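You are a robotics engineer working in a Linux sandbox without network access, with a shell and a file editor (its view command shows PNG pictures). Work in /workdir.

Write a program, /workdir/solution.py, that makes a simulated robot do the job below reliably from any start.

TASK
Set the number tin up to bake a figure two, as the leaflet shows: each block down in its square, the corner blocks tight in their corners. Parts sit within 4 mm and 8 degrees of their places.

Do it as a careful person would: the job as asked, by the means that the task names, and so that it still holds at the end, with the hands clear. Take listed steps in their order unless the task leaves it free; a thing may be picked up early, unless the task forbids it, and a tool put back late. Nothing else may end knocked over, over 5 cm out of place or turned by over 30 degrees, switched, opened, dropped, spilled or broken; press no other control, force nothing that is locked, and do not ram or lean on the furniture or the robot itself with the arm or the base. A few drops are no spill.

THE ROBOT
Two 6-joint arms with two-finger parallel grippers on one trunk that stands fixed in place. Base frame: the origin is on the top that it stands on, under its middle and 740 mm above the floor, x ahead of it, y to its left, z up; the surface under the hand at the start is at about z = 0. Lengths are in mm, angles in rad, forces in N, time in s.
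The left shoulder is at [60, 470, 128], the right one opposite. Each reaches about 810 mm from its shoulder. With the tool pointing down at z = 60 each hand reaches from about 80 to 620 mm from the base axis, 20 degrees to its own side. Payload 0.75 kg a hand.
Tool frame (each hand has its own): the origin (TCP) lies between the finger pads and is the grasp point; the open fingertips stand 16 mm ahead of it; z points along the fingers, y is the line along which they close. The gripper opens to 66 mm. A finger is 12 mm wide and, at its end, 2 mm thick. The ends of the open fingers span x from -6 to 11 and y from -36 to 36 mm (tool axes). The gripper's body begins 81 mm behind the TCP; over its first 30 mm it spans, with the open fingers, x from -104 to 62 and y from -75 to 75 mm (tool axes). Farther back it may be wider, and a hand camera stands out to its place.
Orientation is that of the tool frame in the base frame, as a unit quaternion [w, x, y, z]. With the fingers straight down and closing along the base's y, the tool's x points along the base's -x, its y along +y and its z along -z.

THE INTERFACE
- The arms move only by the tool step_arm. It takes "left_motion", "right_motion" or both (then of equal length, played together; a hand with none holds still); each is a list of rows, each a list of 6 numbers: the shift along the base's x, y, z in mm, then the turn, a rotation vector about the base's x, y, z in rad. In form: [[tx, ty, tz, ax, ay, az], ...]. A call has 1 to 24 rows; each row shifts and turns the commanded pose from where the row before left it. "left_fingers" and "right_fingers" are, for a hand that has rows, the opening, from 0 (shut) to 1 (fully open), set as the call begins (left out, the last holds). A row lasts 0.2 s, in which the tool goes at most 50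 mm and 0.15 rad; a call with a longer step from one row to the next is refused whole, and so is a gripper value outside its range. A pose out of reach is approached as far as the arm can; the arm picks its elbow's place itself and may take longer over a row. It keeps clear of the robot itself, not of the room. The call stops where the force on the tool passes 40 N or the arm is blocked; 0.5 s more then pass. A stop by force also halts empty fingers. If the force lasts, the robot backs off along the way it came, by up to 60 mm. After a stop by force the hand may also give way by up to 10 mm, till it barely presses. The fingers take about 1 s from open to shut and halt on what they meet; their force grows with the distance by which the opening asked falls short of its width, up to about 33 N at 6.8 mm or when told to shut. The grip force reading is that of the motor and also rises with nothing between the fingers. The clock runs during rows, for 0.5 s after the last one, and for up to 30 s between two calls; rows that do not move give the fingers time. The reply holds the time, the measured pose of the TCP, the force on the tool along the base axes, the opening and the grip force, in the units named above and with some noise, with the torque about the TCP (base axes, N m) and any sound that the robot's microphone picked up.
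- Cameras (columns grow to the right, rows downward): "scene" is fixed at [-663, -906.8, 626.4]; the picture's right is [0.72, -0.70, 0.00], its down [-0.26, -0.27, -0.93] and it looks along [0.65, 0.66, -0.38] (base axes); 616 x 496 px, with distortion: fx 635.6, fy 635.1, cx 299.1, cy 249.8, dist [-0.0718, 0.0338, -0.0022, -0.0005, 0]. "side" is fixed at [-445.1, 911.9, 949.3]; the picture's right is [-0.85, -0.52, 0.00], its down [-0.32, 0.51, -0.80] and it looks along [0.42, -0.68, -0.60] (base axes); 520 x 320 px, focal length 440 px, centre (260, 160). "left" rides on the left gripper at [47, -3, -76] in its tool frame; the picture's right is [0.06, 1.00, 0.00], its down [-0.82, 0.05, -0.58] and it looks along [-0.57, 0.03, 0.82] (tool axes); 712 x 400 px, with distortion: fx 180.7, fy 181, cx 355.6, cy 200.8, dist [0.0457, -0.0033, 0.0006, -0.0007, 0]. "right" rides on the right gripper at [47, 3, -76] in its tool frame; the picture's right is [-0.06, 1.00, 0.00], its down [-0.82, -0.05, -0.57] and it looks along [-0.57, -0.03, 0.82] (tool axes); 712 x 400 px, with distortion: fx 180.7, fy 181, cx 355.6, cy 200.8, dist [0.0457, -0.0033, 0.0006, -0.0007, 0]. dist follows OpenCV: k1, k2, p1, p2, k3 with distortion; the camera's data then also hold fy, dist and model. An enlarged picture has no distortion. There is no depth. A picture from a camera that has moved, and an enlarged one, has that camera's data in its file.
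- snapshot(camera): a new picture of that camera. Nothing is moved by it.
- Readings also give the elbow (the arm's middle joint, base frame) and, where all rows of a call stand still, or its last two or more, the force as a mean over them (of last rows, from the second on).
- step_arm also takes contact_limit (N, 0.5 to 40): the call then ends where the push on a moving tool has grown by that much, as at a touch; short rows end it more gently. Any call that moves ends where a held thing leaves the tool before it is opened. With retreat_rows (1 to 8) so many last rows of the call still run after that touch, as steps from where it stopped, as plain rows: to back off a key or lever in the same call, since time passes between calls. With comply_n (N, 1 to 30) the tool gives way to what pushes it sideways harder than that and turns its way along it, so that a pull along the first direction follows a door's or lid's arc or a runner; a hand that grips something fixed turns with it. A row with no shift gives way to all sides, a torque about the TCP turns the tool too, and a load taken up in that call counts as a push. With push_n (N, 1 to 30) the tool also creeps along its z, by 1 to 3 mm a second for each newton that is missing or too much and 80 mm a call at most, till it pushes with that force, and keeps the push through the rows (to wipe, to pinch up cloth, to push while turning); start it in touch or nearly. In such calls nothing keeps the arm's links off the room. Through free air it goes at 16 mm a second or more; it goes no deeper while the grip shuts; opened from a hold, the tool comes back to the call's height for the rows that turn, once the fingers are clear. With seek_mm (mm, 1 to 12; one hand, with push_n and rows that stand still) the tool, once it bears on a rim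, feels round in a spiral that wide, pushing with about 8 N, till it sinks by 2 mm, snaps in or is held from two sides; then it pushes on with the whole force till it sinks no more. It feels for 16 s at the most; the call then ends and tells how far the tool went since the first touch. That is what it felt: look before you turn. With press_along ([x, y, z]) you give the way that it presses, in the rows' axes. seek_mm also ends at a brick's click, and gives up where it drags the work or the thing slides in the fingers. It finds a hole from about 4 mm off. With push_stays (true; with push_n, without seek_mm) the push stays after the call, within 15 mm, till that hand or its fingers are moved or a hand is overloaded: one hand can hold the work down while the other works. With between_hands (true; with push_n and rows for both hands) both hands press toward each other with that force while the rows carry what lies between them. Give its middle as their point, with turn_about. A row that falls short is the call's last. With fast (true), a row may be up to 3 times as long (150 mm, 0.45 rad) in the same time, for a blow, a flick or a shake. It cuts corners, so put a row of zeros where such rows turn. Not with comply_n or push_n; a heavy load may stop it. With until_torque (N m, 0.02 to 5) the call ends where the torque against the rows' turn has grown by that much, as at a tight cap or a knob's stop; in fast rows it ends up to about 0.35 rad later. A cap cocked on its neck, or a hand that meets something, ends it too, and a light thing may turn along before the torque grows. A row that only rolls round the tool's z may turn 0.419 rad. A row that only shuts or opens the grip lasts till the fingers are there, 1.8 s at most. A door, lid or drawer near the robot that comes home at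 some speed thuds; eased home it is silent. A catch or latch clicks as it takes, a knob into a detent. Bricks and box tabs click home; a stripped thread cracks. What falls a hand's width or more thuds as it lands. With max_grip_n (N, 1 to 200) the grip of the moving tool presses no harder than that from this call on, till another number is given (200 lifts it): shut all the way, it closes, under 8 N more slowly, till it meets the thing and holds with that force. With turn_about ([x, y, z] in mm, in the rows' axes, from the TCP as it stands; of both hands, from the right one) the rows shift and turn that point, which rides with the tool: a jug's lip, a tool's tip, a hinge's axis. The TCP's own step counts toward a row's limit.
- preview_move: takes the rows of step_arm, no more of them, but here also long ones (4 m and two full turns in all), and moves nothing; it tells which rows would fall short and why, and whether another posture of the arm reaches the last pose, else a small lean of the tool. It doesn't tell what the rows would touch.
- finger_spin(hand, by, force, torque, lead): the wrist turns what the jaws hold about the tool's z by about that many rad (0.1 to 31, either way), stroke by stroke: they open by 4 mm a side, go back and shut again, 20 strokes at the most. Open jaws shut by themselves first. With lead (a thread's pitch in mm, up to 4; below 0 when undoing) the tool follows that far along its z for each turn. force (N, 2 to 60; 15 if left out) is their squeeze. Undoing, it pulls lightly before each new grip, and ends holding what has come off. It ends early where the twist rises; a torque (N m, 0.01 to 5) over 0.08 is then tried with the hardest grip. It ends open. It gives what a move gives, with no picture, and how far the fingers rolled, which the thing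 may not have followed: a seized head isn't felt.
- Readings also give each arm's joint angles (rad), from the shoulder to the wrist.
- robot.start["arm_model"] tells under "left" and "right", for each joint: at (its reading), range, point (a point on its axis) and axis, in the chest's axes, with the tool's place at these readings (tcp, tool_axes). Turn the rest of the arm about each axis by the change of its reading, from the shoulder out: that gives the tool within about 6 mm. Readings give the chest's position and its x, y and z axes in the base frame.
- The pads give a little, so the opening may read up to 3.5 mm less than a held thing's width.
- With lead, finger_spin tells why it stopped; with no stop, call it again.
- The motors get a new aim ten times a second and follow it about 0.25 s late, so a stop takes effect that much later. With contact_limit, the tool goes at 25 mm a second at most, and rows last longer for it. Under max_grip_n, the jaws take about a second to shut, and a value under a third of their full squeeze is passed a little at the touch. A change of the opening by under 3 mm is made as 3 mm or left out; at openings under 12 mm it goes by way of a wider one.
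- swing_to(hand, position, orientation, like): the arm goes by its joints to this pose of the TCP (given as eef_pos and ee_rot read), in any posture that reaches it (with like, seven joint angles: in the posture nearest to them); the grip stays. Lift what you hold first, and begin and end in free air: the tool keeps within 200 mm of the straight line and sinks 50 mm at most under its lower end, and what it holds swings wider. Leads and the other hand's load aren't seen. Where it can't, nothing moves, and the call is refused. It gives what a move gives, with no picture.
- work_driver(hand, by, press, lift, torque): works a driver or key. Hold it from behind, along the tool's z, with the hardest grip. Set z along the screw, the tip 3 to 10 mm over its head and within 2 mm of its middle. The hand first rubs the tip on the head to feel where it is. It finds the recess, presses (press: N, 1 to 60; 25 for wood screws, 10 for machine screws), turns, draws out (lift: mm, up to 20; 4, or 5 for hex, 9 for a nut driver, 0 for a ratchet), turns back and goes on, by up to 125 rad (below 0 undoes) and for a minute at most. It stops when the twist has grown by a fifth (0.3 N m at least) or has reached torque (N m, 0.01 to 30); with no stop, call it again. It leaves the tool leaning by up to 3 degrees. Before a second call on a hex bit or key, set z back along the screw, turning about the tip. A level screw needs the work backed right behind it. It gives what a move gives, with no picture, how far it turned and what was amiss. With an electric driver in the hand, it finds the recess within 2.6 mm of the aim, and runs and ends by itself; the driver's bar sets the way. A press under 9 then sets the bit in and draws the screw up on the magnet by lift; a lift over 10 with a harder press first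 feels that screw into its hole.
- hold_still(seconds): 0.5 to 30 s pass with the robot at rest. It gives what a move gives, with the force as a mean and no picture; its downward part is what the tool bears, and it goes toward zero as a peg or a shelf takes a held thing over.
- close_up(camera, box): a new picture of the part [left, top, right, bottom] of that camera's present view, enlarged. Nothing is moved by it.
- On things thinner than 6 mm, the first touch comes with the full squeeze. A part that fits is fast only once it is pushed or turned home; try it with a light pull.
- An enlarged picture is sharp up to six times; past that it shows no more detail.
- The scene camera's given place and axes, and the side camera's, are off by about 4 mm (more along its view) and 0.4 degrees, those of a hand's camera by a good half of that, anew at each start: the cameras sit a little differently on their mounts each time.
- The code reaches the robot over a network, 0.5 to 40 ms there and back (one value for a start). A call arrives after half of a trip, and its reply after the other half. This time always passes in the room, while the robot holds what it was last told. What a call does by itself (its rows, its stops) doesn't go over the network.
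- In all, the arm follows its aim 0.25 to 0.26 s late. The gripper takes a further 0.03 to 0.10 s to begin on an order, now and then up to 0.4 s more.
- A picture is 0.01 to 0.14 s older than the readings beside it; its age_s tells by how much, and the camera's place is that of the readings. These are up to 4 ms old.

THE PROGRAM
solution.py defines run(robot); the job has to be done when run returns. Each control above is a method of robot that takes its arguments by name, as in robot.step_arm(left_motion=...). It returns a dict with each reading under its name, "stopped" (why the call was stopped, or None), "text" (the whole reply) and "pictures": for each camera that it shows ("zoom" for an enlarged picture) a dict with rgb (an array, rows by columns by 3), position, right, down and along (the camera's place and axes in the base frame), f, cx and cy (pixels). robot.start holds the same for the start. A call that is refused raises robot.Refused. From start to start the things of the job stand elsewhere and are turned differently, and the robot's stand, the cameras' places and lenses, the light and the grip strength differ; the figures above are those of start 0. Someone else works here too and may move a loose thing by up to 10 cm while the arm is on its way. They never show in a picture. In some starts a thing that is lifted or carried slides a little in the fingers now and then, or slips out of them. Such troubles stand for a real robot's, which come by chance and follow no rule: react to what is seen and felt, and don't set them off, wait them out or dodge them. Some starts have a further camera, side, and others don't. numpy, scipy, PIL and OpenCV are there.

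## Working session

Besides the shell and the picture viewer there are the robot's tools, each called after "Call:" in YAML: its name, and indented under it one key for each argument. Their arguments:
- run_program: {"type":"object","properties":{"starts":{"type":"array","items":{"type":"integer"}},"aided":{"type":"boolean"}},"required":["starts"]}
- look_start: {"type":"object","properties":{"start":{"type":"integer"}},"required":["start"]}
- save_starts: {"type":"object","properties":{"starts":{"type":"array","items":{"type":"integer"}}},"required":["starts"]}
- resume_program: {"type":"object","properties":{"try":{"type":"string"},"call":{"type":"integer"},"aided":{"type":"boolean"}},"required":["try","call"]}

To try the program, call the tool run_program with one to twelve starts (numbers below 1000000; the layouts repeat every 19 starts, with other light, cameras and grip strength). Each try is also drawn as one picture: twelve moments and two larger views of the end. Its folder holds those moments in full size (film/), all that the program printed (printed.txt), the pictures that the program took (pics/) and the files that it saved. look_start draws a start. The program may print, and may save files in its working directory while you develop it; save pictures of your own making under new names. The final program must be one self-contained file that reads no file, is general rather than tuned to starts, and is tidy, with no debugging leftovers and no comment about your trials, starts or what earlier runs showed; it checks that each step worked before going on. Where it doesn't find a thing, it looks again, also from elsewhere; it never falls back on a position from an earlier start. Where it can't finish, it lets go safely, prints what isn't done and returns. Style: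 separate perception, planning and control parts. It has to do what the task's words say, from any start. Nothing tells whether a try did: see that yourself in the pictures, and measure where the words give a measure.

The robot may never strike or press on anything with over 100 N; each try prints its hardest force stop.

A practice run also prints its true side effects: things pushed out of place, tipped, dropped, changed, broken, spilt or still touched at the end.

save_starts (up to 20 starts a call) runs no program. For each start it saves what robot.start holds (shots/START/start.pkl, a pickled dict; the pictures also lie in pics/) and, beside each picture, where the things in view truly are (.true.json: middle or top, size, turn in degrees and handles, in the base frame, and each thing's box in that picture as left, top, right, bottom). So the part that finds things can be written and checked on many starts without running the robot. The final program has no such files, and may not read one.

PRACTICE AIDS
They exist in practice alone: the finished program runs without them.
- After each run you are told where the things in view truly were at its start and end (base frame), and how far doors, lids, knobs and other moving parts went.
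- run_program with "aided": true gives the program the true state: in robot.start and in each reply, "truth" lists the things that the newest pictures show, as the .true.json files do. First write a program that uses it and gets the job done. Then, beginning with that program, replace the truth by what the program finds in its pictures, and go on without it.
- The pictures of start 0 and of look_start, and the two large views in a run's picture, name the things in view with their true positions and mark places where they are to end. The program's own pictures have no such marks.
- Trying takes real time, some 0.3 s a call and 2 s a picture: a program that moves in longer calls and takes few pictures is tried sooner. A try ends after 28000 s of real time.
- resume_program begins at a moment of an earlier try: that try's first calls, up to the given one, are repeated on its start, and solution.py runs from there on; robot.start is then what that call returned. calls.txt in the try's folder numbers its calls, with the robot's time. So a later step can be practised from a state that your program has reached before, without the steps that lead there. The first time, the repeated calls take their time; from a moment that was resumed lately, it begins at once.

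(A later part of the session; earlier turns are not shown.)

Call:
run_program:
  starts: [6000,6001,6002,6003,6004,6005,6006,6007,6008,6009,6010,6011]

```text
start 6000: the program ran to its end; ended at 389 s after 267 calls; force stops 0; side effects: none; picture: runs/027_start6000/film.png
truly, at the start (base frame, mm): number tin middle [271.0, -6.0, 25.0], turned 91.0 degrees; square tin block middle [251.0, 339.0, 41.0], turned -76.0 degrees; square tin block middle [271.0, 173.0, 41.0], turned 23.0 degrees; square tin block middle [336.0, 340.0, 41.0], turned -9.0 degrees; square tin block middle [378.0, 223.0, 41.0], turned -66.0 degrees; corner tin block middle [251.0, -209.0, 41.0], turned 13.0 degrees; corner tin block middle [159.0, -326.0, 33.0], turned 36.0 degrees; corner tin block middle [323.0, -158.0, 41.0], turned 96.0 degrees; corner tin block middle [377.0, -290.0, 41.0], turned -23.0 degrees; corner block board middle [276.0, -207.0, 4.0], turned -89.0 degrees; number tin leaflet middle [548.0, -21.0, 133.0], turned -91.0 degrees; square block board middle [280.0, 255.0, 4.0], turned -90.0 degrees
truly, at the end (base frame, mm): number tin middle [271.0, -6.0, 25.0], turned 91.0 degrees; square tin block middle [219.0, -7.0, 37.0], turned -179.0 degrees; square tin block middle [323.0, -5.0, 37.0], turned -88.0 degrees; square tin block middle [322.0, 48.0, 37.0], turned 1.0 degrees; square tin block middle [220.0, -59.0, 37.0], turned -178.0 degrees; corner tin block middle [270.0, 47.0, 37.0], turned -178.0 degrees; corner tin block middle [272.0, -58.0, 37.0], turned 1.0 degrees; corner tin block middle [375.0, 49.0, 37.0], turned -179.0 degrees; corner tin block middle [376.0, -56.0, 37.0], turned 90.0 degrees; square block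 board middle [280.0, 255.0, 4.0], turned -90.0 degrees; corner block board middle [276.0, -207.0, 4.0], turned -89.0 degrees
Trying again: the corner is no longer where it was.

start 6001: the program ran to its end; ended at 382 s after 257 calls; force stops 0; side effects: none; picture: runs/027_start6001/film.png
truly, at the start (base frame, mm): number tin middle [317.0, 18.0, 25.0], turned -92.0 degrees; square tin block middle [280.0, 259.0, 41.0], turned -156.0 degrees; square tin block middle [260.0, 171.0, 40.0], turned 151.0 degrees; square tin block middle [400.0, 330.0, 41.0], turned 97.0 degrees; square tin block middle [392.0, 213.0, 41.0], turned -168.0 degrees; corner tin block middle [243.0, -137.0, 41.0], turned -139.0 degrees; corner tin block middle [198.0, -346.0, 33.0], turned -148.0 degrees; corner tin block middle [341.0, -146.0, 41.0], turned 99.0 degrees; corner tin block middle [383.0, -278.0, 41.0], turned 8.0 degrees; corner block board middle [297.0, -197.0, 4.0], turned -86.0 degrees; number tin leaflet middle [582.0, 92.0, 133.0], turned -88.0 degrees; square block board middle [328.0, 292.0, 4.0], turned -68.0 degrees
truly, at the end (base frame, mm): number tin middle [317.0, 18.0, 25.0], turned -92.0 degrees; square tin block middle [266.0, 21.0, 37.0], turned 88.0 degrees; square tin block middle [368.0, 16.0, 37.0], turned -92.0 degrees; square tin block middle [263.0, -32.0, 37.0], turned -2.0 degrees; square tin block middle [371.0, 69.0, 37.0], turned 178.0 degrees; corner tin block middle [424.0, 67.0, 37.0], turned 178.0 degrees; corner tin block middle [420.0, -39.0, 37.0], turned 88.0 degrees; corner tin block middle [314.0, -34.0, 37.0], turned -2.0 degrees; corner tin block middle [320.0, 71.0, 37.0], turned 178.0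 degrees; square block board middle [328.0, 292.0, 4.0], turned -68.0 degrees; corner block board middle [297.0, -197.0, 4.0], turned -86.0 degrees

start 6002: the program ran to its end; ended at 467 s after 308 calls; force stops 0; side effects: none; picture: runs/027_start6002/film.png
truly, at the start (base frame, mm): number tin middle [316.0, -25.0, 25.0], turned -84.0 degrees; square tin block middle [233.0, 317.0, 39.0], turned -175.0 degrees; square tin block middle [236.0, 148.0, 41.0], turned 178.0 degrees; square tin block middle [388.0, 320.0, 38.0], turned 123.0 degrees; square tin block middle [349.0, 204.0, 41.0], turned -115.0 degrees; corner tin block middle [253.0, -182.0, 37.0], turned -139.0 degrees; corner tin block middle [287.0, -384.0, 41.0], turned -100.0 degrees; corner tin block middle [335.0, -316.0, 41.0], turned -69.0 degrees; corner tin block middle [446.0, -351.0, 41.0], turned -58.0 degrees; square block board middle [330.0, 205.0, 4.0], turned -90.0 degrees; corner block board middle [338.0, -273.0, 4.0], turned -73.0 degrees; number tin leaflet middle [584.0, -53.0, 133.0], turned -92.0 degrees
truly, at the end (base frame, mm): number tin middle [316.0, -25.0, 25.0], turned -84.0 degrees; square tin block middle [264.0, -30.0, 37.0], turned -84.0 degrees; square tin block middle [361.0, 33.0, 37.0], turned -174.0 degrees; square tin block middle [368.0, -18.0, 37.0], turned -84.0 degrees; square tin block middle [270.0, -83.0, 37.0], turned -83.0 degrees; corner tin block middle [412.0, 38.0, 37.0], turned -173.0 degrees; corner tin block middle [426.0, -66.0, 37.0], turned 96.0 degrees; corner tin block middle [311.0, 27.0, 37.0], turned -173.0 degrees; corner tin block middle [321.0, -77.0, 37.0], turned 7.0 degrees; corner block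 board middle [338.0, -273.0, 4.0], turned -73.0 degrees; square block board middle [330.0, 205.0, 4.0], turned -90.0 degrees
Trying again: the upper middle square does not sit right.

start 6003: the program ran to its end; ended at 377 s after 264 calls; force stops 0; side effects: none; picture: runs/027_start6003/film.png
truly, at the start (base frame, mm): number tin middle [325.0, -46.0, 25.0], turned -86.0 degrees; square tin block middle [290.0, 320.0, 38.0], turned -108.0 degrees; square tin block middle [269.0, 97.0, 40.0], turned -55.0 degrees; square tin block middle [379.0, 211.0, 41.0], turned 115.0 degrees; square tin block middle [376.0, 134.0, 41.0], turned -93.0 degrees; corner tin block middle [260.0, -230.0, 41.0], turned 99.0 degrees; corner tin block middle [219.0, -381.0, 33.0], turned -11.0 degrees; corner tin block middle [385.0, -226.0, 41.0], turned 106.0 degrees; corner tin block middle [442.0, -330.0, 41.0], turned -64.0 degrees; square block board middle [330.0, 205.0, 4.0], turned -90.0 degrees; corner block board middle [347.0, -282.0, 4.0], turned -79.0 degrees; number tin leaflet middle [594.0, -72.0, 133.0], turned -89.0 degrees
truly, at the end (base frame, mm): number tin middle [325.0, -46.0, 25.0], turned -85.0 degrees; square tin block middle [377.0, -42.0, 37.0], turned 95.0 degrees; square tin block middle [373.0, 10.0, 37.0], turned 4.0 degrees; square tin block middle [277.0, -102.0, 37.0], turned 4.0 degrees; square tin block middle [274.0, -50.0, 37.0], turned -175.0 degrees; corner tin block middle [434.0, -89.0, 37.0], turned 94.0 degrees; corner tin block middle [329.0, -99.0, 37.0], turned 5.0 degrees; corner tin block middle [426.0, 15.0, 37.0], turned -175.0 degrees; corner tin block middle [322.0, 7.0, 37.0], turned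 -176.0 degrees; corner block board middle [347.0, -282.0, 4.0], turned -79.0 degrees; square block board middle [330.0, 205.0, 4.0], turned -90.0 degrees

start 6004: the program ran to its end; ended at 542 s after 346 calls; force stops 0; side effects: none; picture: runs/027_start6004/film.png
truly, at the start (base frame, mm): number tin middle [273.0, 36.0, 25.0], turned -88.0 degrees; square tin block middle [285.0, 339.0, 41.0], turned -168.0 degrees; square tin block middle [167.0, 225.0, 37.0], turned 2.0 degrees; square tin block middle [369.0, 359.0, 41.0], turned 12.0 degrees; square tin block middle [261.0, 237.0, 41.0], turned 22.0 degrees; corner tin block middle [296.0, -211.0, 41.0], turned 158.0 degrees; corner tin block middle [23.0, -262.0, 33.0], turned -135.0 degrees; corner tin block middle [360.0, -81.0, 4.0], turned 12.0 degrees; corner tin block middle [400.0, -296.0, 41.0], turned -25.0 degrees; corner block board middle [336.0, -215.0, 4.0], turned -91.0 degrees; square block board middle [282.0, 263.0, 4.0], turned -88.0 degrees; number tin leaflet middle [550.0, 4.0, 133.0], turned -90.0 degrees
truly, at the end (base frame, mm): number tin middle [273.0, 36.0, 25.0], turned -88.0 degrees; square tin block middle [223.0, -17.0, 37.0], turned -178.0 degrees; square tin block middle [221.0, 34.0, 37.0], turned 92.0 degrees; square tin block middle [325.0, 38.0, 37.0], turned 91.0 degrees; square tin block middle [323.0, 90.0, 37.0], turned -178.0 degrees; corner tin block middle [272.0, 88.0, 37.0], turned -178.0 degrees; corner tin block middle [378.0, -14.0, 37.0], turned 91.0 degrees; corner tin block middle [274.0, -17.0, 37.0], turned 2.0 degrees; corner tin block middle [377.0, 91.0, 37.0], turned -178.0 degrees; square block board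 middle [282.0, 263.0, 4.0], turned -88.0 degrees; corner block board middle [336.0, -215.0, 4.0], turned -91.0 degrees
Trying again: the corner has moved.

start 6005: the program ran to its end; ended at 484 s after 325 calls; force stops 0; side effects: none; picture: runs/027_start6005/film.png
truly, at the start (base frame, mm): number tin middle [281.0, 73.0, 25.0], turned 84.0 degrees; square tin block middle [217.0, 396.0, 39.0], turned 40.0 degrees; square tin block middle [282.0, 257.0, 41.0], turned -97.0 degrees; square tin block middle [321.0, 362.0, 41.0], turned 103.0 degrees; square tin block middle [355.0, 281.0, 41.0], turned 6.0 degrees; corner tin block middle [224.0, -106.0, 38.0], turned -146.0 degrees; corner tin block middle [133.0, -275.0, 33.0], turned 163.0 degrees; corner tin block middle [430.0, -145.0, 41.0], turned 82.0 degrees; corner tin block middle [429.0, -296.0, 25.0], turned -19.0 degrees; square block board middle [330.0, 305.0, 4.0], turned -90.0 degrees; corner block board middle [350.0, -153.0, 4.0], turned -81.0 degrees; number tin leaflet middle [599.0, 128.0, 133.0], turned -92.0 degrees
truly, at the end (base frame, mm): number tin middle [281.0, 73.0, 25.0], turned 84.0 degrees; square tin block middle [230.0, 79.0, 37.0], turned 83.0 degrees; square tin block middle [223.0, 27.0, 37.0], turned -96.0 degrees; square tin block middle [339.0, 120.0, 37.0], turned 84.0 degrees; square tin block middle [333.0, 68.0, 37.0], turned -6.0 degrees; corner tin block middle [391.0, 113.0, 37.0], turned 174.0 degrees; corner tin block middle [288.0, 124.0, 37.0], turned 174.0 degrees; corner tin block middle [379.0, 10.0, 37.0], turned 84.0 degrees; corner tin block middle [275.0, 21.0, 37.0], turned -5.0 degrees; square block board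 middle [330.0, 305.0, 4.0], turned -90.0 degrees; corner block board middle [350.0, -153.0, 4.0], turned -81.0 degrees

start 6006: the program ran to its end; ended at 618 s after 380 calls; force stops 0; side effects: none; picture: runs/027_start6006/film.png
truly, at the start (base frame, mm): number tin middle [257.0, 63.0, 25.0], turned -93.0 degrees; square tin block middle [229.0, 398.0, 41.0], turned -126.0 degrees; square tin block middle [196.0, 241.0, 41.0], turned -69.0 degrees; square tin block middle [339.0, 414.0, 41.0], turned 115.0 degrees; square tin block middle [313.0, 225.0, 41.0], turned 71.0 degrees; corner tin block middle [287.0, -116.0, 41.0], turned 51.0 degrees; corner tin block middle [212.0, -243.0, 41.0], turned 172.0 degrees; corner tin block middle [412.0, -105.0, 0.0], turned -72.0 degrees; corner tin block middle [351.0, -267.0, 41.0], turned -111.0 degrees; number tin leaflet middle [557.0, 86.0, 133.0], turned -90.0 degrees; corner block board middle [274.0, -169.0, 4.0], turned -85.0 degrees; square block board middle [282.0, 321.0, 4.0], turned -88.0 degrees
truly, at the end (base frame, mm): number tin middle [257.0, 63.0, 25.0], turned -93.0 degrees; square tin block middle [204.0, 65.0, 37.0], turned 87.0 degrees; square tin block middle [310.0, 61.0, 37.0], turned -3.0 degrees; square tin block middle [311.0, 113.0, 37.0], turned -92.0 degrees; square tin block middle [203.0, 13.0, 37.0], turned -2.0 degrees; corner tin block middle [364.0, 110.0, 37.0], turned 177.0 degrees; corner tin block middle [359.0, 7.0, 37.0], turned 87.0 degrees; corner tin block middle [254.0, 10.0, 37.0], turned -2.0 degrees; corner tin block middle [260.0, 114.0, 37.0], turned 177.0 degrees; square block board middle [282.0, 321.0, 4.0], turned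 -88.0 degrees; corner block board middle [274.0, -169.0, 4.0], turned -85.0 degrees
Trying again: a move was stopped: stopped in row 5 (left hand): the held thing left the tool; the commanded pose is now the measured one.
Trying again: the corner is no longer where it was.

start 6007: the program ran to its end; ended at 510 s after 340 calls; force stops 0; side effects: none; picture: runs/027_start6007/film.png
truly, at the start (base frame, mm): number tin middle [325.0, 75.0, 25.0], turned -90.0 degrees; square tin block middle [235.0, 390.0, 41.0], turned 7.0 degrees; square tin block middle [280.0, 207.0, 41.0], turned -180.0 degrees; square tin block middle [333.0, 327.0, 41.0], turned 91.0 degrees; square tin block middle [438.0, 326.0, 40.0], turned 52.0 degrees; corner tin block middle [282.0, -107.0, 41.0], turned -90.0 degrees; corner tin block middle [238.0, -295.0, 33.0], turned -48.0 degrees; corner tin block middle [378.0, -107.0, 41.0], turned 95.0 degrees; corner tin block middle [378.0, -203.0, 41.0], turned -175.0 degrees; corner block board middle [330.0, -155.0, 4.0], turned -90.0 degrees; square block board middle [330.0, 305.0, 4.0], turned -90.0 degrees; number tin leaflet middle [598.0, 71.0, 133.0], turned -92.0 degrees
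truly, at the end (base frame, mm): number tin middle [325.0, 75.0, 25.0], turned -90.0 degrees; square tin block middle [274.0, 76.0, 37.0], turned 0.0 degrees; square tin block middle [378.0, 74.0, 37.0], turned 0.0 degrees; square tin block middle [377.0, 127.0, 37.0], turned 89.0 degrees; square tin block middle [273.0, 23.0, 37.0], turned -91.0 degrees; corner tin block middle [326.0, 127.0, 37.0], turned -180.0 degrees; corner tin block middle [428.0, 22.0, 37.0], turned 90.0 degrees; corner tin block middle [430.0, 128.0, 37.0], turned 180.0 degrees; corner tin block middle [325.0, 22.0, 37.0], turned -1.0 degrees; square block board middle [330.0, 305.0, 4.0], turned -90.0 degrees; corner block board middle [330.0, -155.0, 4.0], turned -90.0 degrees
Trying again: the corner has moved.

start 6008: the program ran to its end; ended at 456 s after 305 calls; force stops 0; side effects: none; picture: runs/027_start6008/film.png
truly, at the start (base frame, mm): number tin middle [330.0, 95.0, 25.0], turned -88.0 degrees; square tin block middle [313.0, 314.0, 41.0], turned 166.0 degrees; square tin block middle [311.0, 238.0, 41.0], turned 88.0 degrees; square tin block middle [444.0, 394.0, 38.0], turned -103.0 degrees; square tin block middle [386.0, 271.0, 41.0], turned -176.0 degrees; corner tin block middle [304.0, -49.0, 41.0], turned 88.0 degrees; corner tin block middle [258.0, -233.0, 41.0], turned 130.0 degrees; corner tin block middle [412.0, -107.0, 41.0], turned -59.0 degrees; corner tin block middle [417.0, -233.0, 41.0], turned -98.0 degrees; square block board middle [330.0, 305.0, 4.0], turned -90.0 degrees; corner block board middle [330.0, -155.0, 4.0], turned -90.0 degrees; number tin leaflet middle [595.0, 109.0, 133.0], turned -91.0 degrees
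truly, at the end (base frame, mm): number tin middle [330.0, 95.0, 25.0], turned -88.0 degrees; square tin block middle [380.0, 149.0, 37.0], turned 2.0 degrees; square tin block middle [382.0, 97.0, 37.0], turned 92.0 degrees; square tin block middle [278.0, 93.0, 37.0], turned 93.0 degrees; square tin block middle [279.0, 40.0, 37.0], turned 92.0 degrees; corner tin block middle [432.0, 150.0, 37.0], turned -180.0 degrees; corner tin block middle [436.0, 45.0, 37.0], turned 92.0 degrees; corner tin block middle [328.0, 147.0, 37.0], turned -178.0 degrees; corner tin block middle [331.0, 44.0, 37.0], turned 3.0 degrees; square block board middle [330.0, 305.0, 4.0], turned -90.0 degrees; corner block board middle [330.0, -155.0, 4.0], turned -90.0 degrees
Trying again: the square is no longer where it was.

start 6009: the program ran to its end; ended at 624 s after 404 calls; force stops 0; side effects: none; picture: runs/027_start6009/film.png
truly, at the start (base frame, mm): number tin middle [273.0, 38.0, 25.0], turned 88.0 degrees; square tin block middle [269.0, 345.0, 41.0], turned 44.0 degrees; square tin block middle [177.0, 184.0, 41.0], turned 61.0 degrees; square tin block middle [396.0, 277.0, 38.0], turned -85.0 degrees; square tin block middle [387.0, 185.0, 39.0], turned -158.0 degrees; corner tin block middle [282.0, -96.0, 41.0], turned -21.0 degrees; corner tin block middle [153.0, -329.0, 0.0], turned 119.0 degrees; corner tin block middle [423.0, -152.0, 27.0], turned 159.0 degrees; corner tin block middle [351.0, -215.0, 41.0], turned 20.0 degrees; corner block board middle [279.0, -199.0, 4.0], turned -88.0 degrees; number tin leaflet middle [539.0, 16.0, 133.0], turned -86.0 degrees; square block board middle [279.0, 252.0, 4.0], turned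 -92.0 degrees
truly, at the end (base frame, mm): number tin middle [273.0, 38.0, 25.0], turned 88.0 degrees; square tin block middle [327.0, 88.0, 37.0], turned 88.0 degrees; square tin block middle [325.0, 37.0, 37.0], turned 88.0 degrees; square tin block middle [222.0, 39.0, 37.0], turned 88.0 degrees; square tin block middle [220.0, -13.0, 37.0], turned 178.0 degrees; corner tin block middle [379.0, 86.0, 37.0], turned 177.0 degrees; corner tin block middle [270.0, -14.0, 37.0], turned -2.0 degrees; corner tin block middle [276.0, 90.0, 37.0], turned 178.0 degrees; corner tin block middle [376.0, -18.0, 37.0], turned 88.0 degrees; square block board middle [279.0, 252.0, 4.0], turned -92.0 degrees; corner block board middle [279.0, -199.0, 4.0], turned -88.0 degrees

start 6010: the program ran to its end; ended at 649 s after 404 calls; force stops 1, the hardest at 42 N; side effects: none; picture: runs/027_start6010/film.png
truly, at the start (base frame, mm): number tin middle [201.0, -17.0, 25.0], turned -88.0 degrees; square tin block middle [199.0, 315.0, 41.0], turned 4.0 degrees; square tin block middle [138.0, 154.0, 41.0], turned -61.0 degrees; square tin block middle [304.0, 235.0, 41.0], turned 39.0 degrees; square tin block middle [266.0, 137.0, 41.0], turned -106.0 degrees; corner tin block middle [182.0, -207.0, 41.0], turned -90.0 degrees; corner tin block middle [203.0, -398.0, 25.0], turned 19.0 degrees; corner tin block middle [275.0, -181.0, 41.0], turned -39.0 degrees; corner tin block middle [351.0, -330.0, 37.0], turned 0.0 degrees; number tin leaflet middle [476.0, -39.0, 133.0], turned -96.0 degrees; corner block board middle [230.0, -255.0, 4.0], turned -90.0 degrees; square block board middle [236.0, 218.0, 4.0], turned -92.0 degrees
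truly, at the end (base frame, mm): number tin middle [201.0, -17.0, 25.0], turned -88.0 degrees; square tin block middle [150.0, -71.0, 37.0], turned 93.0 degrees; square tin block middle [149.0, -18.0, 37.0], turned -88.0 degrees; square tin block middle [252.0, -14.0, 37.0], turned -178.0 degrees; square tin block middle [250.0, 37.0, 37.0], turned 92.0 degrees; corner tin block middle [303.0, 40.0, 37.0], turned -178.0 degrees; corner tin block middle [202.0, -69.0, 37.0], turned 3.0 degrees; corner tin block middle [307.0, -66.0, 37.0], turned 92.0 degrees; corner tin block middle [199.0, 36.0, 37.0], turned -178.0 degrees; corner block board middle [230.0, -255.0, 4.0], turned -90.0 degrees; square block board middle [236.0, 218.0, 4.0], turned -92.0 degrees
Trying again: the corner is no longer where it was.
Trying again: a move was stopped: stopped in row 9 (right hand): the held thing left the tool; the commanded pose is now the measured one.
Trying again: a move was stopped: stopped in row 3 (right hand): the force on the tool passed its limit at 42 N (the readings are from after the stop); the commanded pose is now the measured one.
Trying again: a move fell short.
Trying again: the corner has moved.

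start 6011: the program ran to its end; ended at 563 s after 396 calls; force stops 0; side effects: none; picture: runs/027_start6011/film.png
truly, at the start (base frame, mm): number tin middle [325.0, 75.0, 25.0], turned -90.0 degrees; square tin block middle [316.0, 411.0, 41.0], turned -113.0 degrees; square tin block middle [256.0, 278.0, 41.0], turned -27.0 degrees; square tin block middle [399.0, 340.0, 41.0], turned -7.0 degrees; square tin block middle [367.0, 215.0, 39.0], turned -112.0 degrees; corner tin block middle [240.0, -56.0, 41.0], turned 96.0 degrees; corner tin block middle [300.0, -237.0, 41.0], turned -76.0 degrees; corner tin block middle [367.0, -63.0, 41.0], turned 24.0 degrees; corner tin block middle [420.0, -225.0, 41.0], turned -104.0 degrees; corner block board middle [330.0, -155.0, 4.0], turned -90.0 degrees; square block board middle [325.0, 327.0, 4.0], turned -92.0 degrees; number tin leaflet middle [575.0, 96.0, 133.0], turned -91.0 degrees
truly, at the end (base frame, mm): number tin middle [325.0, 75.0, 25.0], turned -90.0 degrees; square tin block middle [378.0, 127.0, 37.0], turned -180.0 degrees; square tin block middle [378.0, 74.0, 37.0], turned 90.0 degrees; square tin block middle [274.0, 22.0, 37.0], turned 0.0 degrees; square tin block middle [274.0, 75.0, 37.0], turned -89.0 degrees; corner tin block middle [429.0, 127.0, 37.0], turned 179.0 degrees; corner tin block middle [430.0, 22.0, 37.0], turned 90.0 degrees; corner tin block middle [325.0, 22.0, 37.0], turned 0.0 degrees; corner tin block middle [325.0, 127.0, 37.0], turned -179.0 degrees; square block board middle [325.0, 327.0, 4.0], turned -92.0 degrees; corner block board middle [330.0, -155.0, 4.0], turned -90.0 degrees
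```

```bash
cd /workdir; ls runs/027_start6010 | head; cat > dev/chk.py <<'EOF'
import sys, numpy as np
SQ=[(52,52),(52,0),(-52,-52),(-52,0)]; CO=[(104,52,180),(104,-52,90),(0,52,180),(0,-52,0)]
def w(a,p): return (a+p/2)%p-p/2
for line in sys.stdin:
    if not line.strip(): continue
    name,rest=line.split(':')
    items=[[float(x) for x in s.split()] for s in rest.split(';')]
    tin=items[0]; yaw=w(tin[2]+90,180); c,s=np.cos(np.radians(yaw)),np.sin(np.radians(yaw))
    R=np.array([[c,s],[-s,c]]); worst=[0,0,0]; used=set()
    for k,b in enumerate(items[1:]):
        p=R@(np.array(b[:2])-tin[:2]); P=SQ if k<4 else CO
        d=[np.hypot(*(p-q[:2])) for q in P]; i=int(np.argmin(d)); used.add((k<4,i))
        a=abs(w(b[3]-yaw,90)) if k<4 else abs(w(b[3]-yaw-P[i][2],360))
        worst=np.maximum(worst,[d[i],a,abs(b[2]-37)])
    print(name,'places',len(used),'worst mm %.1f deg %.0f dz %.0f'%tuple(worst),'OK' if len(used)==8 and worst[0]<4 and worst[1]<8 and worst[2]<1 else 'FAIL')
EOF
python dev/chk.py <<'EOF'
6000: 271 -6 91; 219 -7 37 -179; 323 -5 37 -88; 322 48 37 1; 220 -59 37 -178; 270 47 37 -178; 272 -58 37 1; 375 49 37 -179; 376 -56 37 90
6001: 317 18 -92; 266 21 37 88; 368 16 37 -92; 263 -32 37 -2; 371 69 37 178; 424 67 37 178; 420 -39 37 88; 314 -34 37 -2; 320 71 37 178
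6002: 316 -25 -84; 264 -30 37 -84; 361 33 37 -174; 368 -18 37 -84; 270 -83 37 -83; 412 38 37 -173; 426 -66 37 96; 311 27 37 -173; 321 -77 37 7
6003: 325 -46 -85; 377 -42 37 95; 373 10 37 4; 277 -102 37 4; 274 -50 37 -175; 434 -89 37 94; 329 -99 37 5; 426 15 37 -175; 322 7 37 -176
6004: 273 36 -88; 223 -17 37 -178; 221 34 37 92; 325 38 37 91; 323 90 37 -178; 272 88 37 -178; 378 -14 37 91; 274 -17 37 2; 377 91 37 -178
6005: 281 73 84; 230 79 37 83; 223 27 37 -96; 339 120 37 84; 333 68 37 -6; 391 113 37 174; 288 124 37 174; 379 10 37 84; 275 21 37 -5
6006: 257 63 -93; 204 65 37 87; 310 61 37 -3; 311 113 37 -92; 203 13 37 -2; 364 110 37 177; 359 7 37 87; 254 10 37 -2; 260 114 37 177
6007: 325 75 -90; 274 76 37 0; 378 74 37 0; 377 127 37 89; 273 23 37 -91; 326 127 37 -180; 428 22 37 90; 430 128 37 180; 325 22 37 -1
6008: 330 95 -88; 380 149 37 2; 382 97 37 92; 278 93 37 93; 279 40 37 92; 432 150 37 -180; 436 45 37 92; 328 147 37 -178; 331 44 37 3
6009: 273 38 88; 327 88 37 88; 325 37 37 88; 222 39 37 88; 220 -13 37 178; 379 86 37 177; 270 -14 37 -2; 276 90 37 178; 376 -18 37 88
6010: 201 -17 -88; 150 -71 37 93; 149 -18 37 -88; 252 -14 37 -178; 250 37 37 92; 303 40 37 -178; 202 -69 37 3; 307 -66 37 92; 199 36 37 -178
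6011: 325 75 -90; 378 127 37 -180; 378 74 37 90; 274 22 37 0; 274 75 37 -89; 429 127 37 179; 430 22 37 90; 325 22 37 0; 325 127 37 -179
EOF
cat runs/027_start6010/printed.txt; grep -n -i "stop" runs/027_start6010/calls.txt | head; head -3 runs/027_start6010/calls.txt | cut -c1-300
```

```text
calls.txt
film
film.png
pics
printed.txt
solution.py
6000 places 8 worst mm 1.5 deg 1 dz 0 OK
6001 places 8 worst mm 1.7 deg 0 dz 0 OK
6002 places 8 worst mm 2.0 deg 1 dz 0 OK
6003 places 8 worst mm 1.9 deg 1 dz 0 OK
6004 places 8 worst mm 2.0 deg 1 dz 0 OK
6005 places 8 worst mm 1.7 deg 1 dz 0 OK
6006 places 8 worst mm 1.6 deg 1 dz 0 OK
6007 places 8 worst mm 1.4 deg 1 dz 0 OK
6008 places 8 worst mm 1.7 deg 2 dz 0 OK
6009 places 8 worst mm 1.3 deg 1 dz 0 OK
6010 places 8 worst mm 1.5 deg 1 dz 0 OK
6011 places 8 worst mm 1.4 deg 1 dz 0 OK
Trying again: the corner is no longer where it was.
Trying again: a move was stopped: stopped in row 9 (right hand): the held thing left the tool; the commanded pose is now the measured one.
Trying again: a move was stopped: stopped in row 3 (right hand): the force on the tool passed its limit at 42 N (the readings are from after the stop); the commanded pose is now the measured one.
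Trying again: a move fell short.
Trying again: the corner has moved.
1 4.4 s step_arm
2 8.9 s step_arm
3 8.9 s close_up
```

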